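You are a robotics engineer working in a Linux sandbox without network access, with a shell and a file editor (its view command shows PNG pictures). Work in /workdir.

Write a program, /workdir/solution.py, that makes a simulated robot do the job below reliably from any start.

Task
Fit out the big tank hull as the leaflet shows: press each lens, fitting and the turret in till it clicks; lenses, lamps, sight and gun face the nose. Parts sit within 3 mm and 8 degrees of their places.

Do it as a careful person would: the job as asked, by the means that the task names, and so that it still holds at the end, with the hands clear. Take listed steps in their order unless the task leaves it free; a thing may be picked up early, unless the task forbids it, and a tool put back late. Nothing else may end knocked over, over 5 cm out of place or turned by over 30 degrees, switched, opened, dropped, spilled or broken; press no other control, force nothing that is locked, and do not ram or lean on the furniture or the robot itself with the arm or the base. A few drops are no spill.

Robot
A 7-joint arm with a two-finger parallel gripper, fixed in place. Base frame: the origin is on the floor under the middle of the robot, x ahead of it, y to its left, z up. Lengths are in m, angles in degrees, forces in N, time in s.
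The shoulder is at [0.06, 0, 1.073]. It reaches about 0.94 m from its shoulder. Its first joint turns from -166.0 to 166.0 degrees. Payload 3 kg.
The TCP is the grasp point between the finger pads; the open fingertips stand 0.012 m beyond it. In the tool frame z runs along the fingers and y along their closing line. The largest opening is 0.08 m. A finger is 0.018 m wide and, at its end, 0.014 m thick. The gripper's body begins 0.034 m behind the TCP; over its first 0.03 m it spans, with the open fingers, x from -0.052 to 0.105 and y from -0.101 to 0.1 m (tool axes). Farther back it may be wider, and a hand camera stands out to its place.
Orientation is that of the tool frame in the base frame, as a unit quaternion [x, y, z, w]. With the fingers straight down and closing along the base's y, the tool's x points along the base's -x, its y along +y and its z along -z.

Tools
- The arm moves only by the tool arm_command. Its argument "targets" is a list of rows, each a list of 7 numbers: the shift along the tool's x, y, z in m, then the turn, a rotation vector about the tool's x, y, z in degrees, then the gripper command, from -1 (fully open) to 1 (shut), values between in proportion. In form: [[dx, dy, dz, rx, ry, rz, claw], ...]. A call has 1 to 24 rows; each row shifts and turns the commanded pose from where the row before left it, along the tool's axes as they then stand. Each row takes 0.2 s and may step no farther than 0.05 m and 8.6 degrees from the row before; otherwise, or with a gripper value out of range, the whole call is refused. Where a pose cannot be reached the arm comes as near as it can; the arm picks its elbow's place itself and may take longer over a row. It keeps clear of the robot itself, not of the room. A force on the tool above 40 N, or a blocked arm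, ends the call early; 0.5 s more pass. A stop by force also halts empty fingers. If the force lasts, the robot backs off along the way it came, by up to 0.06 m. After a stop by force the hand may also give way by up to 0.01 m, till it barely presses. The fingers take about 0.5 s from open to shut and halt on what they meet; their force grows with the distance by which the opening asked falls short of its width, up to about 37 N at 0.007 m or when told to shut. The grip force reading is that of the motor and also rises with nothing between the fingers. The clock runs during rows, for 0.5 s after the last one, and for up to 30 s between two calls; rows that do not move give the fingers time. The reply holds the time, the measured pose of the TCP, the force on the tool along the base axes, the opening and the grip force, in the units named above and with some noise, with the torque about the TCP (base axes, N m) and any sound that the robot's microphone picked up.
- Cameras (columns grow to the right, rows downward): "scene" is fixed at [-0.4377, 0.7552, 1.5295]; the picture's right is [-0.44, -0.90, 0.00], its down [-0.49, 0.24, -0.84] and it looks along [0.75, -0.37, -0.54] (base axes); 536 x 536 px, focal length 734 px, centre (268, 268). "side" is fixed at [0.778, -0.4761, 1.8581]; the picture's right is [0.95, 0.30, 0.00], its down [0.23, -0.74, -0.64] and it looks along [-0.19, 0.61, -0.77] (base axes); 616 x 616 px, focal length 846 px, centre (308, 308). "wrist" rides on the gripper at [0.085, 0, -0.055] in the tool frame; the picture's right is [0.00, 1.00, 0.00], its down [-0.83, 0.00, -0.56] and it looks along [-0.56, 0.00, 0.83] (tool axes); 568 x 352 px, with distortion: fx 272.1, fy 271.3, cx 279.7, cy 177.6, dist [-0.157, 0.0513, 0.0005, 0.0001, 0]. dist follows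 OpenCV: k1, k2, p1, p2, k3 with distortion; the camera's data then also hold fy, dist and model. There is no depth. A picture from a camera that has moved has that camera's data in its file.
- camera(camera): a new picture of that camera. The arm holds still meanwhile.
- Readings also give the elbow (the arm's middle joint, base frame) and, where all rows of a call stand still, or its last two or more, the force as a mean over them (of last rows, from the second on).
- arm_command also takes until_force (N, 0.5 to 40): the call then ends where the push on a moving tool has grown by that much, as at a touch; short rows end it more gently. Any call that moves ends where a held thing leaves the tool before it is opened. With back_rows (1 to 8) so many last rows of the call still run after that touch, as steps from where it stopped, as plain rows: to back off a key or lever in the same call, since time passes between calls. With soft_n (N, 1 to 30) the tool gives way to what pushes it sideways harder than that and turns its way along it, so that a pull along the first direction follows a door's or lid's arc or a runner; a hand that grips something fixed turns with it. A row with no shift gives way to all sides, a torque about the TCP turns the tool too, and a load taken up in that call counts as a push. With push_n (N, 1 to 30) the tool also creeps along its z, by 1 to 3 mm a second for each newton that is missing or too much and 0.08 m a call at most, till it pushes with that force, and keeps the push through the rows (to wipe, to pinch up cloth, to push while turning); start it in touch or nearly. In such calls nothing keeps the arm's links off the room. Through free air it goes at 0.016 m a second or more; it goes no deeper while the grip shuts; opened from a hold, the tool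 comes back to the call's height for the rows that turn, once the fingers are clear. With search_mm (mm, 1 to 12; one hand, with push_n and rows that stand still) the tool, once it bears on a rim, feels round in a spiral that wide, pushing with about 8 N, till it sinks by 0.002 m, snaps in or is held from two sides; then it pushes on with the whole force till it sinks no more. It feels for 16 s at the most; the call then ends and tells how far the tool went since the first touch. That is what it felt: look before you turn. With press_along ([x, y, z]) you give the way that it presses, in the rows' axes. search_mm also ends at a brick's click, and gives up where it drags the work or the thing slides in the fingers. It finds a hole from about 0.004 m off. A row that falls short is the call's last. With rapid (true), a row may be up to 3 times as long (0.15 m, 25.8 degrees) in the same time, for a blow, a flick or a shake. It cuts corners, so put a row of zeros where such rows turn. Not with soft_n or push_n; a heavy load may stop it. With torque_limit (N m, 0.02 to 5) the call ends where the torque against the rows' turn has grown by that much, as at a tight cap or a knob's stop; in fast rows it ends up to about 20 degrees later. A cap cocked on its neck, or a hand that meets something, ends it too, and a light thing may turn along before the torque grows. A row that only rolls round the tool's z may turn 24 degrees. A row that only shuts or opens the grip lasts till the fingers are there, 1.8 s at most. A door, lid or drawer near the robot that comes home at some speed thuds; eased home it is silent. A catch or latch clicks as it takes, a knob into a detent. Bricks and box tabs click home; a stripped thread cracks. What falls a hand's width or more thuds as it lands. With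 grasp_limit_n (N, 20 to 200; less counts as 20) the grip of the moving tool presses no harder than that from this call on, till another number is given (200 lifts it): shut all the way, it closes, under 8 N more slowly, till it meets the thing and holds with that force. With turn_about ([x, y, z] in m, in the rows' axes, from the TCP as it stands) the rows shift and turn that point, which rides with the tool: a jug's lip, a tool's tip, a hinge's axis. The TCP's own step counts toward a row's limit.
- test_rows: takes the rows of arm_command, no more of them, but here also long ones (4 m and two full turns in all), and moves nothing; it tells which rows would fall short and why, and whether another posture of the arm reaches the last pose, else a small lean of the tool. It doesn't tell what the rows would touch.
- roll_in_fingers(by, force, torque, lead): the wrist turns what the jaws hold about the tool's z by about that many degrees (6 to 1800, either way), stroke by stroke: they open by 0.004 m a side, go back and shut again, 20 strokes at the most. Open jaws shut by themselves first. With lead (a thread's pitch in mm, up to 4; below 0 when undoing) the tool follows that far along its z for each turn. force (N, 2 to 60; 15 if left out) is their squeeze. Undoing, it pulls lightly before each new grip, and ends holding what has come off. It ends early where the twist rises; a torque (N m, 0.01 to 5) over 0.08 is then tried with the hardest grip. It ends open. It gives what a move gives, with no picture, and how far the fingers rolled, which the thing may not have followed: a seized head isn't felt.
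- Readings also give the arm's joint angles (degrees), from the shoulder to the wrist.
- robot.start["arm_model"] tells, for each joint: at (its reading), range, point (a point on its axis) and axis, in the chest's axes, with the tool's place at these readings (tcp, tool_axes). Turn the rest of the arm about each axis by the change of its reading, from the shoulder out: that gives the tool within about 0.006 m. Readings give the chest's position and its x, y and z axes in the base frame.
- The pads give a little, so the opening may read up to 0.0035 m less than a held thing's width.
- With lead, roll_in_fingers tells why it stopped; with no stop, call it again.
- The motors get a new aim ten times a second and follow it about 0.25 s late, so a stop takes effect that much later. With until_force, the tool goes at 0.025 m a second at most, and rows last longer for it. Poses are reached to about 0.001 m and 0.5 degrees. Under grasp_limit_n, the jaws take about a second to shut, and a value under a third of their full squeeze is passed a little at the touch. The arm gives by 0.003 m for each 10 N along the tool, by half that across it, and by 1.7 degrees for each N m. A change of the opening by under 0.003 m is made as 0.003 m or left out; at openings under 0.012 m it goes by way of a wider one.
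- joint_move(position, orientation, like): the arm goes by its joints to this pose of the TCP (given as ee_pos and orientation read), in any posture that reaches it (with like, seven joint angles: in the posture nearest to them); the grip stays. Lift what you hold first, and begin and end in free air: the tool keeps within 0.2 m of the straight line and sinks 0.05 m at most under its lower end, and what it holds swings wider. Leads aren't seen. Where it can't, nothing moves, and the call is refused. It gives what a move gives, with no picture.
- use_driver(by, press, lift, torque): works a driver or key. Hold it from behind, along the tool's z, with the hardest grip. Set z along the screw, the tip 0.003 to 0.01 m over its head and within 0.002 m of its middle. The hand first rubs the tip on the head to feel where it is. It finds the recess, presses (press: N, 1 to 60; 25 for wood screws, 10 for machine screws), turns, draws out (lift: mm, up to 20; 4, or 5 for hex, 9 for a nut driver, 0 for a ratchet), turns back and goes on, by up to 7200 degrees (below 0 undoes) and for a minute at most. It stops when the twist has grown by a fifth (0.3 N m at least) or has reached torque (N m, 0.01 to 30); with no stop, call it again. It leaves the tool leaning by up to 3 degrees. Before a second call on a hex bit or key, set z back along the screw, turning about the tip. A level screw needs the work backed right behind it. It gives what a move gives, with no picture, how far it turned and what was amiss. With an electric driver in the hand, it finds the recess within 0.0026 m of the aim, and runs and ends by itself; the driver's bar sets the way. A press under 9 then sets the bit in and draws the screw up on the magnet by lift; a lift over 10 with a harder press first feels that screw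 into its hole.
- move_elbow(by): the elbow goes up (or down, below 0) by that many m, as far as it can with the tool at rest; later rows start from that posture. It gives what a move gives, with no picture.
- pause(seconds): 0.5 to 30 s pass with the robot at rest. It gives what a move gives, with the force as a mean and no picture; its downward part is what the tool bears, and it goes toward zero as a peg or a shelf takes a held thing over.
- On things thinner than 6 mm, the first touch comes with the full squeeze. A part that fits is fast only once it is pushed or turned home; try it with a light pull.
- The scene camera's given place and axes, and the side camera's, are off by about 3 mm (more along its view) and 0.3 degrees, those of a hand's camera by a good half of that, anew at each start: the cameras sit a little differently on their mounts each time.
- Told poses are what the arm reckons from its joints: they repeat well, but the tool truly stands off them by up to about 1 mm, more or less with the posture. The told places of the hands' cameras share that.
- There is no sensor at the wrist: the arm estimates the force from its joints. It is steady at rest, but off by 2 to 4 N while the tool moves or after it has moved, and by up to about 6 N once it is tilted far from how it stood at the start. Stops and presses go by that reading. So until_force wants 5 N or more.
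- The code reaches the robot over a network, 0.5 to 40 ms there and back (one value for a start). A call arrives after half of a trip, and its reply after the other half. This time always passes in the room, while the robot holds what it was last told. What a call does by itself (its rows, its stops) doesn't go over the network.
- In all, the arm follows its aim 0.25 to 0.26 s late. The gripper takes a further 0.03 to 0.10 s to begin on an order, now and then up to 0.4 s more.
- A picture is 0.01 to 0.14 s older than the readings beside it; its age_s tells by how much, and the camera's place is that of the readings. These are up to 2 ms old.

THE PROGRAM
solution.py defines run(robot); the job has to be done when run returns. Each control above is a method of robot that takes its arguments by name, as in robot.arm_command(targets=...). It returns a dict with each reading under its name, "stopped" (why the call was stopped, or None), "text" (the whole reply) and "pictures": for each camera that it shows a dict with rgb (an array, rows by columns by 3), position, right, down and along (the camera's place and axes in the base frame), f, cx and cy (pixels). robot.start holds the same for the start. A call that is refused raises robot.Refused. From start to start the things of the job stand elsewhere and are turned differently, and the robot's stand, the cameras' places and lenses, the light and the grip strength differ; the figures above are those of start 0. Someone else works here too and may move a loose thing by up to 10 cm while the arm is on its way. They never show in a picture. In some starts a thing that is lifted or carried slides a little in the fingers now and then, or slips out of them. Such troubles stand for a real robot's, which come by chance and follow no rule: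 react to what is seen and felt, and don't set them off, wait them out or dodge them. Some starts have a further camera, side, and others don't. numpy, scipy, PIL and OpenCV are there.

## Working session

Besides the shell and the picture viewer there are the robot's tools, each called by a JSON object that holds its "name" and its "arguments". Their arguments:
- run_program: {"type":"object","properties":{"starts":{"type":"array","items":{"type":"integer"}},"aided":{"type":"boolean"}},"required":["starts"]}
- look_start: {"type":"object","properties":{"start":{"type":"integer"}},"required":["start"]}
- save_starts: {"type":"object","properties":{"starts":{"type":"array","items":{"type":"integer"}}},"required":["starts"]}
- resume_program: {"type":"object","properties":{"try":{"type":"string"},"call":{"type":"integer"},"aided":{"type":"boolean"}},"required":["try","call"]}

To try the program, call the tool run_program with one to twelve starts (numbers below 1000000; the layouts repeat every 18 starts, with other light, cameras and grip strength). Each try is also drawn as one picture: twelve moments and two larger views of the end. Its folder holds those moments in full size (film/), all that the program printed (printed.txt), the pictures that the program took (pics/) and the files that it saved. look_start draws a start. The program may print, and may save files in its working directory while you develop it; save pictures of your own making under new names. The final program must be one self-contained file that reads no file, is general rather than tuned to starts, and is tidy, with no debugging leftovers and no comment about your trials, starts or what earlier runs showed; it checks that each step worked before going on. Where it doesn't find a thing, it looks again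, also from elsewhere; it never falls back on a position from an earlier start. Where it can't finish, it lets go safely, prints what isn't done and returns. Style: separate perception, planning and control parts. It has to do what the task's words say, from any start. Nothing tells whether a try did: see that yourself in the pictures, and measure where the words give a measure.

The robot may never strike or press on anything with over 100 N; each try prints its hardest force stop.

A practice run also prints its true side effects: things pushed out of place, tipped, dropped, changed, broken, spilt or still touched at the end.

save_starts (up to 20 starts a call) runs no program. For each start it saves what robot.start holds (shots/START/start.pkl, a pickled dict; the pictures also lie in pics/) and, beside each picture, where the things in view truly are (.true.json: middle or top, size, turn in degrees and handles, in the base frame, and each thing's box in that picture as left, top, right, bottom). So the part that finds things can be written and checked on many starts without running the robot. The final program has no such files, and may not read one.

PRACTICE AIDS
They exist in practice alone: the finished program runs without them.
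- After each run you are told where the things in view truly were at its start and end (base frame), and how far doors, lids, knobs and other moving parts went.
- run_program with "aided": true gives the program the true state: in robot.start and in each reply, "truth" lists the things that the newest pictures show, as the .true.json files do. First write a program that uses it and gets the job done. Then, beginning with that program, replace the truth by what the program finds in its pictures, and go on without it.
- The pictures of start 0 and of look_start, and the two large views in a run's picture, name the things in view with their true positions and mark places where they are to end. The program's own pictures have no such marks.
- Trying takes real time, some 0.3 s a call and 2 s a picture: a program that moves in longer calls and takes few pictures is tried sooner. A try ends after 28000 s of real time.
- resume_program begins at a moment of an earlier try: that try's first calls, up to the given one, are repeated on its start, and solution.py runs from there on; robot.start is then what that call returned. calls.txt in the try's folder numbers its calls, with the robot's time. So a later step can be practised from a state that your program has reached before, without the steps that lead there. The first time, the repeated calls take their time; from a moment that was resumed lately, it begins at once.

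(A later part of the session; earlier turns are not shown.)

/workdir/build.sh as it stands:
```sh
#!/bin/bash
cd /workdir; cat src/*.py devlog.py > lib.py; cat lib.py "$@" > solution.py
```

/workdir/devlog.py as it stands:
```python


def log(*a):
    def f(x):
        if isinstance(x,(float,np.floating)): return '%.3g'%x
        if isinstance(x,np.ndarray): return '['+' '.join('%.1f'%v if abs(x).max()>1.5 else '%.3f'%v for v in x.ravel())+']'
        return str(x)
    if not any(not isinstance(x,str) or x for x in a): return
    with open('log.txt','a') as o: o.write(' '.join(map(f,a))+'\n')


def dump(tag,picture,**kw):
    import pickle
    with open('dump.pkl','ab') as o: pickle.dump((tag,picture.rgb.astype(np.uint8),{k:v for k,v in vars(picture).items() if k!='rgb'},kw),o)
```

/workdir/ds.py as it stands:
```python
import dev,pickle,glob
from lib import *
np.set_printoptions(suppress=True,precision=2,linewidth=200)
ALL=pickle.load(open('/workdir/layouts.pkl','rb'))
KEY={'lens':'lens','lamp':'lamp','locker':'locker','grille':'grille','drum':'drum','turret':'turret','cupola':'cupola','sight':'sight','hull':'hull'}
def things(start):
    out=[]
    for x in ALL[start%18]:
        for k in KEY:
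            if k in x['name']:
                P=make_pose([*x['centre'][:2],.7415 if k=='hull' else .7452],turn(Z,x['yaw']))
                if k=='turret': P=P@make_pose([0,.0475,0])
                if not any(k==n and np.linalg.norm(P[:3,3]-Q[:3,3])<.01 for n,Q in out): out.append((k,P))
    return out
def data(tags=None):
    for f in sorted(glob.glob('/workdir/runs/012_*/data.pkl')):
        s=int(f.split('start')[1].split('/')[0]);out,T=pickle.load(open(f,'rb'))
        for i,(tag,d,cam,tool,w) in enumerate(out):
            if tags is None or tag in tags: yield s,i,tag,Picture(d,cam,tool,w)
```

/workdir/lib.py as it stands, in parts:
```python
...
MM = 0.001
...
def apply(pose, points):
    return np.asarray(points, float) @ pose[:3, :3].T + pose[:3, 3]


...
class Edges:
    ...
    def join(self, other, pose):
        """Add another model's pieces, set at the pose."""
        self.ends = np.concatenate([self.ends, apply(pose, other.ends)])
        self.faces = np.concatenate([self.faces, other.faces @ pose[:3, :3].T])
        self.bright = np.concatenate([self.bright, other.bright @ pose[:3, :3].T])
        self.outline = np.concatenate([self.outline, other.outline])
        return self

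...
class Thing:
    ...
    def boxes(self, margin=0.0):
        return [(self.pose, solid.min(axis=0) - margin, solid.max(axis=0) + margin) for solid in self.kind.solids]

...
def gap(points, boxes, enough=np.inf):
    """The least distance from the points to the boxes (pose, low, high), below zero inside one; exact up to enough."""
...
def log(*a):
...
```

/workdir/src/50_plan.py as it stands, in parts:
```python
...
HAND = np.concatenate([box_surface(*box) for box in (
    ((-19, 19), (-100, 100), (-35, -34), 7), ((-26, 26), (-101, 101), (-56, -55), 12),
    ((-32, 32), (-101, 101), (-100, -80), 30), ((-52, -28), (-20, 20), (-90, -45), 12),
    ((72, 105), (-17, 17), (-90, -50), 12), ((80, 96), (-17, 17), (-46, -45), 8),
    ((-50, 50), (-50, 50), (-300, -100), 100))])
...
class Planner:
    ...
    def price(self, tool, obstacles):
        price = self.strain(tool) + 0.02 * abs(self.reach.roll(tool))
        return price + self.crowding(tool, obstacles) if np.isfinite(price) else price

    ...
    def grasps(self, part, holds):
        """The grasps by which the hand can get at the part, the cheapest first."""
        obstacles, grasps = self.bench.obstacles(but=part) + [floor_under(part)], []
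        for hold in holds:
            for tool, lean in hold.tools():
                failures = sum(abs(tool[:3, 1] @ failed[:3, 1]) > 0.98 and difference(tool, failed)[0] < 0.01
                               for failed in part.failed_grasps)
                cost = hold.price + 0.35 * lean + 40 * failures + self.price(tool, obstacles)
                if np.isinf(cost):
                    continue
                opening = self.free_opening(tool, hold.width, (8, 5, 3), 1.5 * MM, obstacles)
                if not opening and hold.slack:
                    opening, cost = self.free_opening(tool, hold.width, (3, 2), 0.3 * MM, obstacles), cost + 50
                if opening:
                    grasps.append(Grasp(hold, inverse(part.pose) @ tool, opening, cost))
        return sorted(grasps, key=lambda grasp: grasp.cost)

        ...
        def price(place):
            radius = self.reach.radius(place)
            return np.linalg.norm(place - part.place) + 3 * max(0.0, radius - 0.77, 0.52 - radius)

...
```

```bash
cd /workdir && cat src/40_find.py; cat t15.py t6.py summ.py
```

```text
# ================================================== perception: finding things

USUAL_MAT_HEIGHT = 0.7415       # a first guess; the fit of the hull tells the true height
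TRAY_FLOOR = 3.7 * MM           # over the mat
TRAY_RIM = 11 * MM
SHARP_RANGE = 0.34              # small parts are told apart up to this distance from the hand camera
GOOD_MERIT = 0.4


@dataclass(eq=False)
class Thing:
    kind: Kind
    pose: np.ndarray
    merit: float = 1.0
    doubtful: bool = False      # it may have fallen over, so it wants a look from several sides
    failed_grasps: list = field(default_factory=list)
    refuted: list = field(default_factory=list)     # poses that the fingers have shown to be wrong
    slides: int = 0

    @property
    def place(self):
        return self.pose[:3, 3]

    @property
    def middle(self):
        return apply(self.pose, self.kind.centre)

    @property
    def body(self):
        return apply(self.pose, self.kind.solids[0])

    def boxes(self, margin=0.0):
        return [(self.pose, solid.min(axis=0) - margin, solid.max(axis=0) + margin) for solid in self.kind.solids]

    def covers(self, point, margin=5 * MM):
        return gap(point[None], self.boxes()) < margin

    def hides(self, eye, points):
        back = inverse(self.pose)
        return np.any([sight_crosses_box(apply(back, eye), apply(back, points), low, high)
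                       for _, low, high in self.boxes(-MM)], axis=0)


def gap(points, boxes, enough=np.inf):
    """The least distance from the points to the boxes (pose, low, high), below zero inside one; exact up to enough."""
    least, lowest, highest = np.inf, points.min(axis=0), points.max(axis=0)
    for pose, low, high in boxes:
        middle, half = pose[:3, :3] @ (low + high) / 2 + pose[:3, 3], (high - low) / 2
        if np.max(np.maximum(lowest - middle, middle - highest) - np.abs(pose[:3, :3]) @ half) <= enough:
            beyond = np.abs((points - middle) @ pose[:3, :3]) - half
            distances = np.linalg.norm(np.maximum(beyond, 0), axis=1) + np.minimum(beyond.max(axis=1), 0)
            least = min(least, distances.min())
    return least


def level_grid(centre, half, step, height):
    ticks = np.arange(-half, half + step / 2, step)
    x, y = np.meshgrid(ticks + centre[0], ticks + centre[1])
    return np.stack([x, y, np.full_like(x, height)], axis=-1)


def find_work_area(pictures, reach):
    """The middle of the green mat with its blue trays, or None."""
    grid = level_grid(reach.shoulder, 1.1, 0.01, USUAL_MAT_HEIGHT)
    best_area, best = 60, None
    for paint in map(Paint, pictures):
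        mat, tray = paint.at("mat", grid) > 0.5, paint.at("tray", grid) > 0.5
        count, labels = cv2.connectedComponents(cv2.dilate((mat | tray).astype(np.uint8), np.ones((5, 5))))
        for label in range(1, count):
            region = labels == label
            area, middle = min((mat & region).sum(), (tray & region).sum()), grid[region].mean(axis=0)
            if area > best_area and 0.3 < reach.radius(middle) < 0.95:
                best_area, best = area, middle
    return best


class Rectangle:
    """The smallest level rectangle round some points."""

    def __init__(self, points, level):
        middle, size, angle = cv2.minAreaRect(np.float32(points[:, :2] / MM))
        self.place = np.array([*np.multiply(middle, MM), level])
        self.pose, self.half = make_pose(self.place, turn(Z, angle)), np.multiply(size, MM / 2)

    def beyond(self, points):
        """How far the points lie outside, below zero inside."""
        return (np.abs(apply(inverse(self.pose), points)[..., :2]) - self.half).max(axis=-1)

    def walls(self, thickness, height):
        x, y = self.half
        spans = [((-x, -y), (thickness - x, y)), ((x - thickness, -y), (x, y)),
                 ((-x, -y), (x, thickness - y)), ((-x, y - thickness), (x, y))]
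        return [(self.pose, np.array([*low, 0.0]), np.array([*high, height])) for low, high in spans]


class Floor:
    """The mat and the trays round the hull. The leaflet stands behind the mat's far edge."""

    STEP = 2.5 * MM

    def __init__(self, paints, hull, bearing):
        self.level = float(hull.place[2])
        grid = level_grid(hull.place, 0.52, self.STEP, self.level)
        mat, tray = self._map(paints, "mat", grid, 0.0), self._map(paints, "tray", grid + TRAY_RIM * Z, 0.35)
        _, regions = cv2.connectedComponents(cv2.dilate(mat | tray, np.ones((12, 12))))
        near_hull = np.linalg.norm(grid - hull.place, axis=-1) < 0.2
        work = regions == np.bincount(regions[near_hull & (mat > 0)], minlength=1).argmax()
        on_mat = np.concatenate([grid[work & (mat > 0)], apply(hull.pose, HULL.corners * [1, 1, 0])])
        self.mat = Rectangle(on_mat, self.level)
        self.outward = max((turn(Z, angle) @ self.mat.pose[:3, 0] for angle in (0, 90, 180, 270)),
                           key=lambda way: way @ turn(Z, bearing) @ X)
        self.back = float(np.percentile(on_mat @ self.outward, 99.8))
        count, labels, stats, _ = cv2.connectedComponentsWithStats(tray * work)
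        self.trays = [Rectangle(grid[labels == label], self.level) for label in range(1, count)
                      if stats[label, cv2.CC_STAT_AREA] * self.STEP ** 2 > 0.012]

    @staticmethod
    def _map(paints, material, grid, share):
        """Where the material shows in more than this share of the pictures that cover the place."""
        votes = sum((paint.at(material, grid) > 0.5) - share * paint.picture.shows(grid) for paint in paints)
        return cv2.morphologyEx((votes > 0).astype(np.uint8), cv2.MORPH_OPEN, np.ones((5, 5)))

    def rims(self):
        return [box for tray in self.trays for box in tray.walls(5 * MM, TRAY_RIM)]

    def beyond(self, point):
        """How far the point lies outside the mat and the trays."""
        return float(min(area.beyond(point) for area in [self.mat] + self.trays))

    def height(self, point):
        return TRAY_FLOOR if any(tray.beyond(point) < 0 for tray in self.trays) else 0.0

    def flat_height(self, points, margin=0.02):
        """How far the floor under the points is over the mat, if it is one flat stretch; else None."""
        for tray in self.trays:
            beyond = tray.beyond(points)
            if beyond.min() < margin:
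                return TRAY_FLOOR if beyond.max() < -margin else None
        return 0.0 if self.mat.beyond(points).max() < -margin else None

    def past_back(self, points):
        """How far the points reach into the room behind the mat, where the leaflet leans back."""
        return float(np.max(points @ self.outward - self.back - 0.33 * (points[:, 2] - self.level)))


def blobs(paint, kind, height):
    """Pixels in the middle of patches of the kind's materials that have a fitting size."""
    picture = paint.picture
    mask = cv2.morphologyEx((paint.of(kind.own) > 0.5).astype(np.uint8), cv2.MORPH_CLOSE, np.ones((3, 3)))
    _, _, stats, middles = cv2.connectedComponentsWithStats(mask)
    for area, middle in zip(stats[1:, cv2.CC_STAT_AREA], middles[1:]):
        if area >= 8 and picture.rays(middle)[2] < -0.3:
            point = picture.on_level(middle, height + kind.centre[2])
            scale = picture.focal[0] / np.linalg.norm(point - picture.eye)
            if 0.08 < area / (scale ** 2 * np.prod(np.sort(kind.size)[1:])) < 3.0:
                yield middle


def search_outline(paint, kind, pixel, height, rests):
    """A few unlike poses, best first, that lay the kind's outline on the patch at this pixel."""
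    tried = []
    for rest in rests:
        point = paint.picture.on_level(pixel, height + apply(rest, kind.centre)[2])
        patch = Patch(paint, kind, point)
        for yaw in range(0, 360 // len(kind.turns) if is_upright(rest) else 360, 10):
            pose = make_pose(rotation=turn(Z, yaw)) @ rest
            tried.append(patch.best_shift(shifted(pose, point - apply(pose, kind.centre))))
    tried.sort(key=lambda entry: -entry[0])
    poses = []
    for score, pose in tried:
        if score > max(0.4, 0.8 * tried[0][0]) and all(kind.angle(pose, other) > 25 for other in poses):
            poses.append(pose)
    return poses[:4]


def polish_outline(paint, kind, pose):
    pivot = make_pose(apply(pose, kind.centre))
    patch = Patch(paint, kind, pivot[:3, 3])
    return max((patch.best_shift(pivot @ make_pose(rotation=turn(Z, angle)) @ inverse(pivot) @ pose)
                for angle in (-6, -3, 0, 3, 6)), key=lambda entry: entry[0])[1]


def settle(paint, kind, guess, shift, twist):
    """The part that rests near guess, fitted by its edges and judged by its edges and colours."""
    if len(kind.turns) > 2 and is_upright(guess):
        twist = 0.0
    fit = fit_edges([paint.picture], kind.edges, guess, [shift, shift, 0.2 * MM, 0, 0, twist])
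    return Thing(kind, fit.pose, fit.support * overlap(paint, kind, fit.pose) * min(1.0, fit.pieces / 12))


def floor_height(paint, kind, pixel, level):
    """The height of the tray or mat that surrounds the patch at this pixel, or None."""
    around = paint.picture.on_level(pixel, level + kind.centre[2])
    around = around + np.pad(circle(0.6 * np.linalg.norm(kind.size) + 3 * MM), ((0, 0), (0, 1)))
    tray, mat = paint.at("tray", around).mean(), paint.at("mat", around).mean()
    if tray + mat < 0.3:
        return None
    return level + (TRAY_FLOOR if tray > 0.6 * mat else 0.0)


def in_plain_view(picture, part, others):
    """Whether the picture shows the whole of the part, near enough and not behind the other things."""
    hidden = np.any([~picture.shows(part.body)] + [other.hides(picture.eye, part.body) for other in others], axis=0)
    return hidden.mean() < 0.15 and np.linalg.norm(part.middle - picture.eye) < SHARP_RANGE + part.kind.radius


def find_parts(paint, kinds, level, tank):
    """The loose parts that the picture shows on the trays and the mat; tank lists the hull and what is on it."""
    picture, found = paint.picture, []
    for kind in kinds:
        for pixel in blobs(paint, kind, level):
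            height = floor_height(paint, kind, pixel, level)
            rough = Thing(kind, make_pose(picture.on_level(pixel, level + kind.centre[2]) - kind.centre))
            if height is None or not in_plain_view(picture, rough, tank):
                continue
            for pose in search_outline(paint, kind, pixel, height, [np.eye(4)]):
                part = settle(paint, kind, polish_outline(paint, kind, pose), 1.5 * kind.grain, 4.0)
                if kind.mark and kind.mark_facing(part.pose, picture.eye) < 0.15:
                    part.merit *= 0.7
                found.append(part)
    return found


def recognise(paint, part):
    """Correct the part's pose and merit from a picture that shows its last place."""
    reversals = (0, 180) if part.kind.mark and is_upright(part.pose) else (0,)
    guesses = [part.pose @ make_pose(rotation=turn(Z, angle)) for angle in reversals]
    best = max((settle(paint, part.kind, guess, 2 * MM, 4.0) for guess in guesses), key=lambda thing: thing.merit)
    part.pose, part.merit = best.pose, best.merit


def identify(paints, part, loosely, dropped, blocks):
    """The part as several pictures show it, upright or fallen; loosely allows for an uneven bed."""
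    kind, pictures = part.kind, [paint.picture for paint in paints]
    edges = Edges().join(kind.edges, np.eye(4)).join(kind.details, np.eye(4))
    spread = [2 * MM, 2 * MM, 3 * MM, 8, 8, 5] if loosely else [1.5 * MM, 1.5 * MM, 1.5 * MM, 0, 0, 5]
    guesses = []
    for paint, rest in itertools.product(paints, kind.rests):
        pixel = paint.picture.project(part.middle)
        for pose in search_outline(paint, kind, pixel, part.body[:, 2].min(), [rest]):
            if all(kind.angle(pose, other) > 15 or difference(pose, other)[0] > 4 * MM for other in guesses):
                guesses.append(pose)
    guesses.sort(key=lambda pose: -sum(overlap(paint, kind, pose) for paint in paints))
    found = [Thing(kind, part.pose, 0.0)]
    for guess in guesses[:24]:
        fit = fit_edges(pictures, edges, guess, spread, blocks=blocks)
        overlaps = sorted(overlap(paint, kind, fit.pose) for paint in paints)
        found.append(Thing(kind, fit.pose, fit.support * np.mean(overlaps[-2:] + overlaps) * min(1.0, fit.pieces / 24)))

    def belief(thing):
        refuted = dropped and any(kind.angle(thing.pose, wrong) < 20 for wrong in part.refuted)
        return thing.merit * (1.0 + (0.07 if dropped else 0.15) * thing.pose[2, 2]) * (0.7 if refuted else 1.0)

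    found.sort(key=belief, reverse=True)
    log("  identify", kind.name, *["%.2f:%.0f" % (t.merit, np.degrees(np.arccos(np.clip(t.pose[2, 2], -1, 1)))) for t in found[:5]])
    return found[0]


def edge_directions(picture):
    """For each pixel the way that its edge runs, as a complex number of twice the angle; small without an edge."""
    image = np.log(cv2.GaussianBlur(picture.rgb, (0, 0), 1.0) + 25.0)
    slope = (cv2.Sobel(image, cv2.CV_32F, 1, 0) + 1j * cv2.Sobel(image, cv2.CV_32F, 0, 1)) / 8
    return (slope ** 2).mean(axis=2) / ((np.abs(slope) ** 2).mean(axis=2) + 0.008 ** 2)


def has_slid(kind, held, before, now):
    """Whether the part, which the picture before shows at the pose held, now shows elsewhere between the fingers."""
    mask = np.zeros(before.rgb.shape[:2], np.uint8)
    for solid in kind.solids:
        fill_outline(mask, before.project(apply(before.tool @ held, solid)), 1)
    mask = cv2.dilate(mask, np.ones((5, 5))) * cv2.erode(before.open_view(), np.ones((3, 3)))
    old, new = edge_directions(before) * mask, edge_directions(now)
    likeness = {rows: (old * np.conj(np.roll(new, -rows, axis=0))).real.sum() / (np.abs(old) ** 2).sum()
                for rows in range(-20, 21)}
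    best = max(likeness, key=likeness.get)
    log("  inhand", likeness[0], best, likeness[best])
    return likeness[0] < 0.2 or (abs(best) >= 3 and likeness[best] > 1.08 * likeness[0])


def fit_tank(picture, guess, fitted, shift, twist, hiding=()):
    """Fit the hull, with the parts that are on it (fitted, in its frame), near guess."""
    edges = Edges().join(HULL.edges, np.eye(4))
    for part in fitted:
        edges.join(part.kind.edges, part.pose)
    blocks = [box for part in fitted for box in Thing(part.kind, guess @ part.pose).boxes(-MM)]
    blocks += [box for thing in hiding for box in thing.boxes(MM)]
    upright = make_pose(guess[:3, 3], turn(Z, heading(guess[:3, 0])))
    return fit_edges([picture], edges, upright, [shift, shift, 0.5 * shift, 0.1, 0.1, twist], blocks=blocks)


def find_hull(paint, level, fitted, hiding=()):
    found = []
    for pixel in blobs(paint, HULL, level):
        if floor_height(paint, HULL, pixel, level) is None:
            continue
        for pose in search_outline(paint, HULL, pixel, level, [np.eye(4)])[:1]:
            for reverse in (0, 180):
                guess = pose @ make_pose(rotation=turn(Z, reverse))
                guess = polish_outline(paint, HULL, polish_outline(paint, HULL, guess))
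                fit = fit_tank(paint.picture, guess, fitted, 4 * MM, 2.0, hiding)
                if fit.pieces > 150 and fit.support > 0.58:
                    found.append(Thing(HULL, fit.pose, fit.support))
    return max(found, key=lambda hull: hull.merit, default=None)


class Bench:
    """What is known of the work: the hull, its slots, the floor and the loose parts."""

    def __init__(self):
        self.hull, self.floor, self.loose = None, None, []
        self.slots = leaflet_slots()
        self.level, self.level_readings = USUAL_MAT_HEIGHT, []
        self.dismissed = []     # what was taken for a part, but is none
        self.dropped = set()    # kinds of which a part may have fallen

    def note_level(self, height):
        """Take one more reading of the mat's height into account."""
        self.level_readings.append(height)
        change = float(np.median(self.level_readings)) - self.level
        self.level += change
        for part in self.loose:
            part.pose = shifted(part.pose, change * Z)

    def seat(self, slot):
        return (self.seat(slot.carrier) if slot.carrier else self.hull.pose) @ slot.seat

    def fitted(self):
        """The parts that are in, in the hull's frame."""
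        return [Thing(slot.kind, (slot.carrier.seat if slot.carrier else np.eye(4)) @ slot.seat)
                for slot in self.slots if slot.filled]

    def tank(self):
        return [self.hull] + [Thing(part.kind, self.hull.pose @ part.pose) for part in self.fitted()]

    def obstacles(self, but=None):
        things = [thing for thing in self.tank()[1:] + self.loose if thing is not but]
        return ([(self.hull.pose, *box) for box in hull_boxes()] + self.floor.rims()
                + [box for thing in things for box in thing.boxes()]
                + [(thing.pose, *rim_box(*SIGHT_SOCKET)) for thing in things if thing.kind.name == "turret"])

    def top(self):
        return max(apply(thing.pose, thing.kind.corners)[:, 2].max() for thing in self.tank() + self.loose)

    def on_hull(self, point):
        return bool(np.all(np.abs(apply(inverse(self.hull.pose), point)[:2]) < HULL.size[:2] / 2)
                    and point[2] > self.level + 0.03)

    def stands_ready(self, part):
        return is_upright(part.pose) and not self.on_hull(part.middle)

    @staticmethod
    @contextmanager
    def supposing(part, pose):
        """For a moment, take the part to be at this pose."""
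        real, part.pose = part.pose, pose
        try:
            yield
        finally:
            part.pose = real

    def take_stock(self, paint, wanted=None):
        """Bring the list of loose parts up to date with a picture; the wanted part is checked in any case."""
        picture, tank = paint.picture, self.tank()
        shown = [part for part in self.loose if part is wanted or in_plain_view(picture, part, tank)]
        unseen = [part for part in self.loose if part not in shown]
        for part in shown:
            recognise(paint, part)
        kinds = list(dict.fromkeys(slot.kind for slot in self.slots if not slot.filled))
        found = [replace(part, doubtful=part.kind in self.dropped)
                 for part in find_parts(paint, kinds, self.level, tank) if self.plausible(part)]

        def rank(part):
            return part.merit + 4 * part.kind.radius + 0.1 * (part in shown) + 0.5 * (not is_upright(part.pose))

        still_there = [part for part in shown if part.merit > (0.7 if is_upright(part.pose) else 0.4) * GOOD_MERIT]
        self.loose = []
        for part in sorted(still_there + unseen + found, key=rank, reverse=True):
            if not any(other.covers(part.middle) or part.covers(other.middle)
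                       or (part in found and other.hides(picture.eye, part.middle)) for other in self.loose):
                self.loose.append(part)
        for part in found if wanted and wanted not in self.loose else ():
            if part in self.loose and part.kind is wanted.kind and part.covers(wanted.middle):
                wanted.pose, wanted.merit = part.pose, part.merit
                self.loose[self.loose.index(part)] = wanted
                break
        log("  stock", *["%s%s %.2f" % ("+" if p in found else "" if p in self.loose else "-", p.kind.name, p.merit) for p in dict.fromkeys(shown + unseen + self.loose) if p in shown or p in found or p not in self.loose])

    def others(self, part):
        """The loose parts, but for this one and what has been listed in its very place."""
        return [other for other in self.loose if other is not part and not other.covers(part.middle, MM)]

    def screens(self, part):
        """The things that may hide the part."""
        return self.tank()[1 if self.on_hull(part.middle) else 0:] + self.others(part)

    def share_hidden(self, part, eye):
        return float(np.any([other.hides(eye, part.body) for other in self.screens(part)] or [False], axis=0).mean())

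    def confirm(self, paints, part):
        """List the part with the pose that these pictures show, or strike it off; tells whether it is there."""
        blocks = [box for other in self.screens(part) for box in other.boxes(-MM)]
        found = identify(paints, part, self.on_hull(part.middle), part.kind in self.dropped, blocks)
        there = found.merit > 1.1 * GOOD_MERIT and not self.in_tank(found.middle)
        if there:
            part.pose, part.merit, part.doubtful = found.pose, found.merit, False
            self.loose = self.others(part) + [part]
        else:
            self.dismiss(part)
        log([dump("inspect", paint.picture, kind=part.kind.name, pose=part.pose) for paint in paints] and "")
        log("INSPECT", part.kind.name, there, found.merit, part.middle * 1e3, part.pose[:3, 2])
        return there

    def dismiss(self, part):
        self.loose = [other for other in self.loose if other is not part]
        self.dismissed.append(Thing(part.kind, part.pose))

    def in_tank(self, point):
        """Whether the point lies within the hull, its turret ring or a part that is fitted."""
        return ((self.hull.covers(point, 3 * MM) and not self.on_hull(point))
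                or np.linalg.norm(point - apply(self.hull.pose, TURRET_HOLE * MM)) < 0.02
                or any(part.covers(point, 2 * MM) for part in self.tank()[1:]))

    def plausible(self, part):
        """Whether a part that one picture seems to show is worth believing in."""
        return (part.merit > GOOD_MERIT and not self.in_tank(part.middle)
                and not any(other.kind is part.kind and other.covers(part.middle, MM) for other in self.dismissed))

    def bed_height(self, picture, pixel, kind):
        """The height of the turret, deck or floor on which a part at this pixel would lie; None off the work."""
        for bed in [thing for thing in self.tank() if thing.kind.name in ("hull", "turret")][::-1]:
            height = bed.body[:, 2].max()
            if bed.covers(picture.on_level(pixel, height + kind.centre[2]) - kind.centre[2] * Z, 2 * MM):
                return height
        point = picture.on_level(pixel, self.level + kind.centre[2])
        if self.floor.beyond(point) > 0.06 or self.floor.past_back(point[None]) > 0.02:
            return None
        return self.level + self.floor.height(point)

    def strays(self, paint, kind):
        """What may be unlisted parts of this kind, lying anyhow on the floor or on the tank; the likeliest first."""
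        picture, found = paint.picture, []
        for pixel in blobs(paint, kind, self.level + DECK_HEIGHT / 2):
            height = self.bed_height(picture, pixel, kind)
            if height is None:
                continue
            point = picture.on_level(pixel, height + kind.centre[2])
            if (np.linalg.norm(point - picture.eye) < SHARP_RANGE
                    and not any(other.hides(picture.eye, point) for other in self.tank()[1:] + self.loose)):
                found += [settle(paint, kind, pose, 1.5 * kind.grain, 5.0)
                          for pose in search_outline(paint, kind, pixel, height, kind.rests)]
        return sorted((part for part in found if part.merit > 1.1 * GOOD_MERIT), key=lambda part: -part.merit)

    def candidates(self, kind):
        """The surest loose parts of this kind, no more than there are free slots for."""
        parts = sorted((part for part in self.loose if part.kind is kind), key=lambda part: -part.merit)
        return parts[:len(self.free_slots(kind))]

    def free_slots(self, kind):
        return [slot for slot in self.slots if slot.kind is kind and not slot.filled]

    def nearest_free_slot(self, part):
        return min(self.free_slots(part.kind), key=lambda slot: np.linalg.norm(self.seat(slot)[:3, 3] - part.place))

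    def come_to_rest(self, part):
        """The part's pose, sunk till it touches what is under it."""
        if self.on_hull(part.middle):
            return part.pose
        return shifted(part.pose, (self.level + self.floor.height(part.middle) - part.body[:, 2].min()) * Z)

    def doubt_slots(self, place):
        """Something has popped out with the fingers at this place, so no part near it counts as fast."""
        for slot in self.slots:
            if np.linalg.norm(apply(self.seat(slot), slot.kind.crown) - place) < 0.075:
                slot.fast = False

    def spot_hull(self, paint, hiding=()):
        """Find the hull anywhere in the picture, at any likely height while that of the mat is unknown."""
        for offset in (0,) if self.level_readings else (0, 10, -10, 20, -20, 30, -30, 40, -40):
            hull = find_hull(paint, self.level + offset * MM, self.fitted(), hiding)
            if hull:
                self.hull = hull
                self.level = self.level if self.level_readings else float(hull.place[2])
                return True
        return False

    def follow_hull(self, picture, hiding=()):
        """Correct the hull's pose from a close picture; tells whether it was found near its last place."""
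        fit = Fit(self.hull.pose, 0.0, 0)
        for shift, twist in ((1.2 * MM, 0.6), (6 * MM, 3.0))[0 if self.level_readings else 1:]:
            if fit.support < 0.66:
                new = fit_tank(picture, self.hull.pose, self.fitted(), shift, twist, hiding)
                fit = new if new.pieces >= 30 and new.support > fit.support else fit
                log("  hull", new.support, new.pieces, (new.pose - self.hull.pose)[:3, 3] * 1e3, "z %.1f" % (new.pose[2, 3] * 1e3))
        if fit.support < 0.52:
            return False
        self.hull = Thing(HULL, fit.pose, fit.support)
        self.note_level(fit.pose[2, 3])
        return True
import pickle,sys,copy
from dl import *
import lib
lib.log=lambda *a:None
k=KINDS['turret']
def inhand(p,held):
    q=copy.copy(p);q.pose=inverse(p.tool)@p.pose;q.tool=np.eye(4)
    return fit_edges([q],k.edges,held,[3*MM,0.5*MM,2*MM,1,4,1])
def show(h,f):
    d=inverse(h)@f.pose
    return '%.2f/%d '%(f.support,f.pieces)+' '.join('%5.1f'%v for v in (*(d[:3,3]*1e3),*turn_vector(d[:3,:3])))
for run in sys.argv[1:]:
    for s,i,tag,p,kw in loads(run,('gripped','inhand')):
        if kw['kind']=='turret' and p.opening>.03:
            print(('\n%s_%d '%(run,s) if tag=='gripped' else ' | ')+show(kw['held'],inhand(p,kw['held'])),end='')
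from ds import *
import time,sys
def setup(s):
    st0=dev.load(s);r=Reach(st0);b=Bench();T=things(s);b.hull=Thing(HULL,[P for k,P in T if k=='hull'][0])
    pics=[x[3] for x in data() if x[0]%18==s%18] or [Picture(p) for n,p in st0['pictures'].items() if n!='wrist']
    b.floor=Floor([Paint(x) for x in pics],b.hull,r.bearing(b.hull.place));b.loose=[Thing(KINDS[k],P) for k,P in T if k!='hull']
    b.level=b.hull.place[2]
    return r,b,Planner(r,b)
def near_slot(b,part): return min(b.free_slots(part.kind),key=lambda x:np.linalg.norm(b.seat(x)[:3,3]-part.place))
if __name__=='__main__':
 for s in range(0,18):
    r,b,pl=setup(s);out=[];t=time.time()
    for k in dict.fromkeys(x.kind for x in b.slots):
        for part in sorted([x for x in b.loose if x.kind is k],key=lambda x:-r.radius(x.place)):
            slot=near_slot(b,part)
            tr=pl.fitting(part,slot);txt=''
            if tr is None:
                st=pl.staging(part,slot);txt='S(%s)'%(st and '%.0f t%.0f w%.0f c%.0f'%(np.linalg.norm(st.goal[:3,3]-part.place)*1e3,difference(st.goal,part.pose)[1],st.grasp.hold.width*1e3,st.cost))
                if st: part.pose=st.goal;tr=pl.fitting(part,slot)
            if tr:
                G=b.seat(slot)@tr.turn@tr.grasp.tool
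                txt+='w%.0f l%.0f'%(tr.grasp.hold.width*1e3,np.degrees(np.arccos(min(1,-G[2,2]))))+(' c%.0f'%tr.cost if tr.cost>6 else '')+(' WALL%.0f'%(pl.past_back(G)*1e3) if pl.past_back(G)>0 else '')
            if txt[:1]=='S' or not tr or tr.cost>16: out.append(k.name[:3]+' '+txt)
            slot.filled=True;b.loose.remove(part)
    print(s,'%.0fs'%(time.time()-t),'|'.join(out))
import sys,re,glob
num=lambda l:[float(x) for x in re.findall(r'-?\d+\.?\d*(?:e-?\d+)?',l)]
for f in sorted(glob.glob('runs/%s*/log.txt'%sys.argv[1])):
    out=[];last=None;kind=''
    for l in open(f):
        t=l.split()
        if l.startswith('floor'): out.append('z'+t[1])
        elif re.match(r'[a-z]+ \[',l): kind=t[0][:3]
        elif l.startswith('    p'): last=num(l)
        elif t[0]=='pressed':
            v=num(l);F=sum(x*x for x in last[6:9])**.5
            if t[1]=='False' or F>25 or max(map(abs,v))>1.6: out.append('%s %s F%.0f (%.1f %.1f %.1f)'%(kind,t[1][0],F,*v))
        elif t[0]=='inhand':
            v=num(l)
            if v[0]<.3 or abs(v[1])>=3: out.append('%s inhand %s'%(kind,v))
        elif 0:
            v=num(l)
            if v[-3]>1.8 and v[-1]>v[-2]: out.append('%s inhand m%.1f %.2f/%.2f (%.1f %.1f %.0f)'%(kind,v[-3],v[-2],v[-1],v[10],v[12],v[14]))
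        elif t[0]=='hull' and (float(t[1])<.64 or max(map(abs,num(l)[2:5]))>2.5): out.append(kind+' '+l.strip())
        elif t[0]=='INSPECT': out.append('I %s %s %s z%s'%(t[1][:3],t[2][0],t[3],l.strip().split()[-1][:-1]))
        elif t[0]=='DROP': out.append('\n   DROP '+t[1])
        elif t[0] in('THUMB','SLID','SETBACK','staging','LOST') or (t[0]=='!' and 'snap' not in l and 'as much as was asked' not in l) or (t[0]=='seek' and kind): out.append(kind+' '+(t[0] if t[0]=='staging' else l.strip()[:70]))
    print(f.split('/')[1][4:],' | '.join(out))
```

```bash
cd /workdir && cat ptr.py dl.py; ls runs | tail -40; python summ.py 032
```

```text
import sys,re,glob,numpy as np
num=lambda l:[float(x) for x in re.findall(r'-?\d+\.?\d*(?:e-?\d+)?',l)]
for f in sorted(sum((glob.glob('runs/%s*/log.txt'%a) for a in sys.argv[1:]),[])):
    P=[];bias=''
    for l in open(f):
        t=l.split()
        if re.match(r'[a-z]+ \[',l): kind=t[0];lean=t[-1]
        elif t[0]=='BIAS': bias=' '.join(t[1:])
        elif l.startswith('    p'): P.append(num(l))
        elif t[0]=='eased': E=num(l)
        elif t[0]=='pressed':
            v=num(l);P=np.array(P);h=P[:,5]-E[2]+v[2];F=np.linalg.norm(P[:,6:9],axis=1)
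            if bias not in('0','') and 'hard' not in bias:
                print(f[9:-8],kind,lean,bias,t[1],' '.join('%.1f:%.0f'%x for x in zip(h,F) if x[1]>2))
            P=[]
        elif t[0]=='THUMB': P=[]
from pfit import *
def loads(run,tags=None):
    for f in sorted(glob.glob('/workdir/runs/%s*/dump.pkl'%run)):
        s=int(f.split('start')[1].split('/')[0]);i=0
        with open(f,'rb') as o:
            while True:
                try: tag,rgb,v,kw=pickle.load(o)
                except EOFError: break
                p=Picture.__new__(Picture);p.__dict__.update(v);p.rgb=rgb.astype(np.float32)
                if tags is None or tag in tags: yield s,i,tag,p,kw
                i+=1
024_start119
024_start120
024_start121
024_start122
024_start123
025_start102
025_start103
025_start105
025_start107
025_start124
025_start125
026_start102
026_start103
026_start126
026_start127
027_start128
027_start129
027_start130
027_start131
027_start132
027_start133
027_start134
027_start135
027_start136
027_start137
027_start138
027_start139
028_start135
028_start138
029_start135
030_start138
031_start112
031_start117
031_start135
031_start138
032_start112
032_start117
032_start135
032_start138
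033_start138
start112 z741.3 | len F F10 (0.1 0.1 3.1) | len T F16 (-3.0 -1.6 -0.7) | len T F15 (2.0 1.2 -0.7) | lam F F9 (0.5 0.1 2.6) | lam F F12 (-1.5 -1.0 2.6) | lam T F18 (2.1 1.2 -0.4) | lam F F9 (0.1 0.6 2.7) | lam F F8 (2.5 2.0 2.4) | lam T F19 (-2.2 -1.7 -1.1) | loc F F9 (0.7 0.4 2.5) | loc T F11 (2.0 -2.4 -0.8) | loc F F9 (-0.1 0.6 3.2) | loc T F14 (2.9 2.2 0.4) | gri F F8 (0.5 -0.0 2.6) | gri F F9 (2.2 1.5 2.6) | gri T F21 (-2.4 -1.3 -1.0) | gri F F8 (0.8 0.5 2.8) | gri F F9 (2.0 1.4 2.9) | gri T F18 (-2.3 -1.1 -0.8) | dru F F10 (-0.1 -0.0 3.4) | dru T F17 (2.4 1.5 -0.4) | dru F F10 (0.6 -0.0 3.2) | dru T F15 (1.6 -1.7 -0.5) | tur staging | tur F F9 (1.7 0.8 8.7) | tur F F10 (-1.2 -1.0 10.5) | tur T F19 (2.7 1.7 -0.5) | cup F F8 (-0.1 0.6 5.7) | cup F F8 (2.4 1.5 5.6) | cup T F18 (-1.7 -1.5 -0.8) | sig F F9 (0.3 -0.0 3.3) | sig T F16 (-2.2 -1.5 0.0)
start117 z742.6 | len F F8 (0.2 -0.1 3.6) | len T F14 (-1.0 2.3 0.4) | lam F F9 (-0.7 0.4 3.0) | lam F F10 (-0.5 1.8 2.8) | lam T F16 (0.4 -3.0 -0.3) | lam F F11 (0.0 -0.2 2.7) | lam F F9 (0.1 2.4 3.1) | lam T F19 (0.7 -2.8 -0.2) | loc F F9 (-0.7 -0.0 3.2) | loc T F5 (3.6 0.4 -0.1) | dru hull 0.561 196 [0.097 0.484 0.111] z 743.0 | dru hull 0.563 197 [0.067 0.970 -0.297] z 742.6 | dru F F10 (0.3 0.6 2.8) | dru hull 0.571 196 [-0.464 0.096 -0.338] z 742.2 | dru hull 0.587 196 [-0.512 0.150 -0.389] z 742.2 | dru T F15 (-1.1 3.1 -0.2) | tur staging | tur F F9 (0.2 1.1 11.0) | tur F F9 (0.3 2.8 11.3) | tur T F20 (0.5 -3.2 -0.1) | cup F F11 (-0.6 0.6 6.0) | cup F F8 (1.0 1.5 6.1) | cup T F20 (-1.4 -2.7 -0.3) | sig F F9 (-0.3 -0.2 3.5) | sig T F15 (-0.4 2.8 -0.1)
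start135 z742.8 | len F F8 (0.6 0.4 3.8) | len F F10 (-0.1 1.8 3.7) | len T F17 (0.3 -2.7 -0.1) | len F F8 (0.5 -0.1 3.0) | len F F10 (-0.2 2.2 3.6) | len T F19 (0.3 -2.5 0.2) | lam F F9 (-0.4 0.0 3.2) | lam T F16 (-0.8 2.2 -0.3) | loc F F9 (0.8 0.1 4.0) | loc F F9 (2.0 0.4 3.4) | loc T F17 (-2.1 -0.7 -0.5) | loc F F10 (0.7 0.3 3.2) | loc F F10 (-0.5 2.5 3.1) | loc T F18 (0.6 -2.8 -0.1) | gri F F8 (0.5 -0.2 2.4) | gri T F10 (-0.9 3.1 -1.1) | gri F F9 (0.2 -0.1 2.9) | gri T F17 (-0.5 2.7 -0.9) | I tur T 0.738 z1.000 | tur staging | tur hull 0.725 262 [1.5 -2.6 -0.6] z 741.7 | tur F F9 (-0.2 1.3 8.8) | tur inhand [0.383, 8.0, 0.471] | tur SETBACK the turret has slid in the fingers | cup T F15 (1.6 1.8 0.3) | sig F F10 (-0.5 0.6 3.2) | sig F F9 (-0.1 2.3 3.4) | sig T F23 (0.8 -3.8 -0.1)
start138 z741.8 | len F F9 (0.4 0.8 2.8) | len T F16 (2.2 1.8 -0.2) | len F F10 (-0.4 -0.0 3.5) | len T F17 (2.7 1.4 -0.3) | lam F F9 (-0.5 -0.0 3.2) | lam F F9 (2.3 1.2 3.2) | lam F F11 (0.3 0.2 3.5) | lam F F9 (2.3 1.3 3.3) | lam T F15 (-2.3 -1.3 -0.1) | loc F F8 (0.4 0.4 2.9) | loc T F16 (2.8 1.7 -0.0) | loc F F11 (0.3 0.2 2.7) | loc T F16 (2.3 1.6 -0.9) | gri inhand [0.567, -5.0, 0.683] | gri SETBACK the grille has slid in the fingers | gri inhand [0.432, -8.0, 0.606] | gri SETBACK the grille has slid in the fingers | gri inhand [0.53, -4.0, 0.609] | gri SETBACK the grille has slid in the fingers | dru F F8 (0.7 -0.5 2.6) | dru T F21 (2.9 1.2 -0.7) | dru F F9 (0.5 -0.5 3.2) | dru T F17 (-1.6 2.6 -0.6) | tur F F9 (0.2 0.4 10.9) | tur F F9 (1.3 0.5 10.9) | tur F F10 (-3.5 -1.4 7.7) | tur SETBACK the turret did not go in | tur seek hull 0.694 [0.611 0.403 0.742] -60.8 | I tur T 0.817 z1.000 | tur inhand [0.189, 6.0, 0.251] | tur SETBACK the turret has slid in the fingers | tur inhand [0.21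, 6.0, 0.281] | tur SETBACK the turret has slid in the fingers | tur F F9 (-0.0 -0.0 11.4) | tur inhand [0.272, 1.0, 0.279] | tur F F9 (1.8 1.2 11.5) | tur inhand [0.264, 1.0, 0.277] | tur F F8 (-1.9 -1.8 11.1) | tur SETBACK the turret did not go in | tur seek hull 0.717 [0.611 0.403 0.742] -60.7 | I tur T 0.749 z1.000 | tur ! stopped in row 6: the held thing left the tool; the commanded pose i | tur SETBACK a move was stopped: stopped in row 6: the held thing left the  | tur LOST at [819.5 275.7 801.7] | I tur T 0.803 z1.000 | cup F F9 (-0.4 0.6 5.6) | cup F F8 (1.2 0.4 5.7) | cup T F17 (-2.3 -1.0 -0.9) | sig T F19 (1.9 1.0 0.1)
```

```bash
cd /workdir && cat > tt.py <<'E'
import sys,re,glob,numpy as np
num=lambda l:[float(x) for x in re.findall(r'-?\d+\.?\d*(?:e-?\d+)?',l)]
for f in sorted(sum((glob.glob('runs/%s*/log.txt'%a) for a in sys.argv[2:]),[])):
    P=[];kind=''
    for l in open(f):
        t=l.split()
        if re.match(r'[a-z]+ \[',l): kind=t[0];lean=t[-1]
        elif l.startswith('    p'): P.append(num(l))
        elif t[0]=='eased': E=num(l)
        elif t[0]=='pressed':
            v=num(l);P=np.array(P);h=P[:,5]-E[2]+v[2];F=np.linalg.norm(P[:,6:9],axis=1)
            if kind==sys.argv[1]:
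                print(f[5:-8],lean,t[1][0],' '.join('%.1f:%.0f'%x for x in zip(h,F) if x[1]>3))
            P=[]
        elif t[0]=='THUMB': P=[]
E
python tt.py turret 019 020 024 031 032
```

```text
019_start72 14) T 1.0:6 1.0:8 0.9:11 0.9:13 0.7:17 -0.2:18
019_start73 14) T 1.0:5 0.9:7 0.8:12 0.7:16 0.5:18 -0.3:20
019_start74 31) F 10.9:3 10.5:8 9.5:10 8.0:11 7.4:14 7.4:15 7.4:18 7.3:21 7.1:24 7.0:26 6.8:30
019_start74 31) F 9.2:4 9.1:6 9.0:10 9.0:12 9.0:16 9.0:18 9.0:22 8.8:26 8.7:29 8.4:32
019_start74 31) F 7.2:5 7.1:7 6.8:11 6.8:14 6.8:15 6.8:19 6.7:23 6.7:25 6.6:29 6.5:31
019_start74 31) T 1.1:5 1.0:7 0.9:12 0.9:15 0.8:17 -0.4:20
019_start75 14) T 1.2:5 1.1:10 1.1:11 1.0:15 0.9:17 0.2:17
019_start76 0) T 6.3:3 0.2:4 0.1:5 0.1:9 0.0:11 -0.1:14 -0.1:15 -1.0:20
019_start77 0) T 0.8:5 0.7:9 0.7:10 0.6:13 0.6:15 0.1:18 -0.3:21
019_start78 14) T 1.1:3 1.0:6 1.0:10 0.9:12 0.8:16 0.2:30
019_start79 0) T 8.0:6 0.7:3 0.6:7 0.6:9 0.5:12 0.4:15 0.3:18 -0.4:23
019_start82 0) T 0.8:6 0.8:8 0.7:10 0.7:12 0.6:16 0.6:18 -0.7:19
019_start83 0) T 1.5:4 1.4:8 1.3:9 1.2:13 1.2:15 0.9:17 0.1:20
019_start85 0) T 1.1:4 1.1:8 1.0:10 1.0:13 0.9:16 -0.1:17
019_start89 31) T 9.1:4 8.5:3 4.2:4 0.8:3 0.8:6 0.7:6 0.7:10 0.6:13 0.5:15 -0.2:19
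020_start100 0) T 0.7:5 0.7:7 0.6:9 0.6:13 0.5:13 0.4:17 -0.6:19
020_start101 0) T 0.6:4 0.6:6 0.5:10 0.4:12 0.3:14 0.1:18 -0.2:20
020_start102 20) T 1.0:4 1.0:5 0.9:8 0.9:9 0.8:13 0.7:15 -0.6:16
020_start103 0) T 0.4:5 0.4:6 0.4:10 0.3:11 0.3:15 0.1:18 -0.6:19
020_start104 26) T 1.4:4 1.4:6 1.3:9 1.2:13 1.2:15 1.1:19 0.2:17
020_start105 31) T 1.0:3 0.9:8 0.8:13 0.8:13 0.7:18 0.6:20 -0.3:23
020_start106 14) T 0.7:5 0.6:7 0.6:11 0.5:14 0.5:16 -0.7:20
020_start107 31) T 1.1:6 1.1:10 1.0:11 1.0:16 0.9:17 -0.3:20
020_start108 14) T 1.7:4 1.6:6 1.5:10 1.4:12 1.5:15 1.5:17 0.5:19
020_start109 14) T 0.9:5 0.9:8 0.8:10 0.8:14 0.7:16 -0.2:18
020_start110 31) T 1.0:3 0.5:5 0.5:10 0.5:11 0.4:15 0.4:18 -0.6:21
020_start111 0) T 1.8:3 1.7:7 1.7:10 1.7:13 1.6:15 1.4:18 0.5:20
024_start112 0) T 1.0:4 1.0:6 0.9:8 0.9:10 0.8:14 0.7:18 -0.4:19
024_start113 0) T -0.3:6 -0.3:7 -0.4:11 -0.5:13 -0.7:16 -1.3:20
024_start114 14) T 3.4:3 0.6:6 0.6:8 0.5:11 0.5:14 0.4:16 -0.3:17
024_start115 0) T 9.2:6 2.3:3 2.2:4 2.1:7 2.0:9 1.9:13 1.8:15 1.6:16 1.1:18 0.8:22
024_start116 0) T 1.8:6 1.6:10 1.6:12 1.5:16 1.4:18 0.8:21
024_start117 0) T 1.2:4 1.1:8 0.9:9 0.8:12 0.7:14 -0.1:17
024_start118 0) T 0.6:4 0.6:5 0.6:9 0.5:11 0.4:15 0.3:15 -0.6:18
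024_start119 0) T 0.8:5 0.7:7 0.7:10 0.8:12 0.6:15 0.5:16 -0.0:18 -0.4:23
024_start120 20) T 0.8:4 0.7:8 0.7:10 0.6:12 0.6:14 0.5:16 0.4:19 -0.5:20
024_start121 26) T 1.1:7 1.0:9 1.0:14 1.0:16 0.9:18 -0.1:22
024_start122 26) T 1.0:3 1.0:6 0.9:8 0.7:12 0.5:15 -0.4:16
024_start123 26) T 0.6:5 0.5:10 0.5:13 0.4:16 0.4:18 -0.6:20
031_start112 0) T 10.6:4 10.4:4 10.0:7 9.8:8 9.3:9 9.3:12 8.1:13 8.0:15 7.3:18 6.9:18 -1.0:11
031_start117 0) F 11.0:4 10.9:6 10.9:10 10.9:12 10.8:16 10.8:19 10.7:19 10.7:23 10.7:24 10.6:27 10.6:28 10.6:32
031_start117 0) F 11.0:6 11.0:7 10.9:10 10.9:12 10.9:16 10.9:18 10.9:22 10.8:24 10.8:26 10.1:27 10.1:30 10.0:32
031_start117 0) T 7.6:6 0.1:5 -0.0:7 -0.1:9 -0.2:14 -0.3:15 -0.3:15 -1.1:18
031_start135 0) F 11.1:4 10.4:6 9.7:7 8.8:9 8.3:11 7.2:11 6.0:12 4.8:14 4.0:16 4.0:17 4.0:22 4.0:23 4.0:27 3.9:31
031_start135 0) T 0.7:4 0.6:6 0.6:8 0.5:12 0.4:15 0.3:17 -0.3:20
031_start138 20) F 10.7:4 10.6:8
031_start138 20) F 10.8:5 10.8:9
031_start138 20) T 1.3:3 1.2:7 1.2:9 1.1:11 1.0:13 0.9:16 0.3:19
032_start112 0) F 10.2:4 10.2:7 8.4:9
032_start112 0) F 10.5:6 10.5:6 10.5:10
032_start112 0) T 8.3:3 7.0:5 5.2:4 3.7:3 1.6:5 0.6:5 0.5:5 0.5:6 0.7:9 0.6:10 0.6:13 0.4:17 -0.5:19
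032_start117 0) F 11.2:5 11.2:9
032_start117 0) F 11.3:7 11.3:9
032_start117 0) T 1.3:6 1.2:10 1.1:10 1.0:13 0.9:15 0.5:17 0.1:20
032_start135 0) F 10.1:5 9.5:6 8.7:9
032_start135 0) T 3.1:3 1.1:6 1.0:7 1.0:10 0.9:12 0.3:16 0.2:17 0.0:19
032_start138 20) F 10.9:5 10.8:7 10.8:9
032_start138 20) F 10.8:6 10.8:9
032_start138 20) F 8.9:4 8.7:6 8.6:10
032_start138 20) F 12.0:4 11.9:4 11.7:7 11.3:9
032_start138 20) F 11.5:3 11.5:7 11.5:9
032_start138 20) F 11.2:4 11.0:8
032_start138 14) T 0.7:5 0.6:7 0.6:10 0.5:11 0.5:15 0.3:17 -0.7:19
```

```bash
cd /workdir && cp -r src src_034 && export OMP_NUM_THREADS=1 && ./build.sh && time python t6.py > t6a.txt 2>&1; cat t6a.txt
```

```text
0 1s 
1 1s dru w17 l5 c18
2 1s tur w54 l31 c18
3 1s 
4 1s dru w30 l20 c31|tur S(120 t0 w6 c20)w54 l0 c7
5 1s dru w17 l5 c21 WALL21|tur S(113 t0 w6 c12)w54 l0
6 1s dru w17 l10 c16
7 1s dru w30 l31 c23|dru w17 l5 c42 WALL35|tur S(122 t0 w6 c13)w54 l0
8 1s 
9 1s tur S(113 t0 w6 c9)w54 l0
10 6s len S(0 t45 w16 c7)w16 l0|lam S(0 t45 w14 c8)w14 l0|dru w17 l14 c21|tur S(82 t45 w6 c12)w54 l0|sig S(0 t45 w14 c8)w14 l0
11 1s dru w30 l26 c129|tur S(126 t0 w6 c18)w54 l0
12 1s dru w17 l5 c22 WALL21
13 1s dru w30 l31 c25|tur w54 l26 c30
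14 1s dru w17 l5 c22|tur w54 l26 c16
15 2s lam S(0 t45 w14 c8)w14 l0|tur w54 l26 c19
16 1s dru w17 l5 c53 WALL18
17 1s tur w54 l31 c23
real	0m48.771s
user	0m47.931s
sys	0m0.592s
```

```bash
cd /workdir && export OMP_NUM_THREADS=1 && python - <<'E'
p='src/50_plan.py';s=open(p).read()
s=s.replace("cost = hold.price + 0.35 * lean + 40 * failures + self.price(tool, obstacles)","cost = hold.price + 0.35 * lean + 40 * failures + self.price(tool, obstacles + part.boxes())")
open(p,'w').write(s)
E
./build.sh && time python t6.py > t6b.txt 2>&1; diff t6a.txt t6b.txt
```

```text
3c3
< 2 1s tur w54 l31 c18
---
> 2 1s tur w54 l26 c22
18c18
< 17 1s tur w54 l31 c23
---
> 17 1s tur w54 l26 c26
real	0m50.469s
user	0m49.706s
sys	0m0.752s
```

```bash
cd /workdir && export OMP_NUM_THREADS=1 && python - <<'E'
p='src/50_plan.py';s=open(p).read()
s=s.replace("""                cost = hold.price + 0.35 * lean + 40 * failures + self.price(tool, obstacles + part.boxes())
""","""                brushes = gap(apply(tool, HAND), part.boxes(), 3 * MM) < 3 * MM
                cost = hold.price + 0.35 * lean + 40 * failures + 30 * brushes + self.price(tool, obstacles)
""")
open(p,'w').write(s)
E
./build.sh && time python t6.py > t6b.txt 2>&1; diff t6a.txt t6b.txt
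```

```text
3c3
< 2 1s tur w54 l31 c18
---
> 2 1s tur w54 l26 c22
11c11
< 10 6s len S(0 t45 w16 c7)w16 l0|lam S(0 t45 w14 c8)w14 l0|dru w17 l14 c21|tur S(82 t45 w6 c12)w54 l0|sig S(0 t45 w14 c8)w14 l0
---
> 10 7s len S(0 t45 w16 c7)w16 l0|lam S(0 t45 w14 c8)w14 l0|dru w17 l14 c21|tur S(82 t45 w6 c12)w54 l0|sig S(0 t45 w14 c8)w14 l0
16c16
< 15 2s lam S(0 t45 w14 c8)w14 l0|tur w54 l26 c19
---
> 15 3s lam S(0 t45 w14 c8)w14 l0|tur w54 l26 c19
18c18
< 17 1s tur w54 l31 c23
---
> 17 1s tur w54 l26 c26
real	0m54.215s
user	0m53.334s
sys	0m0.872s
```

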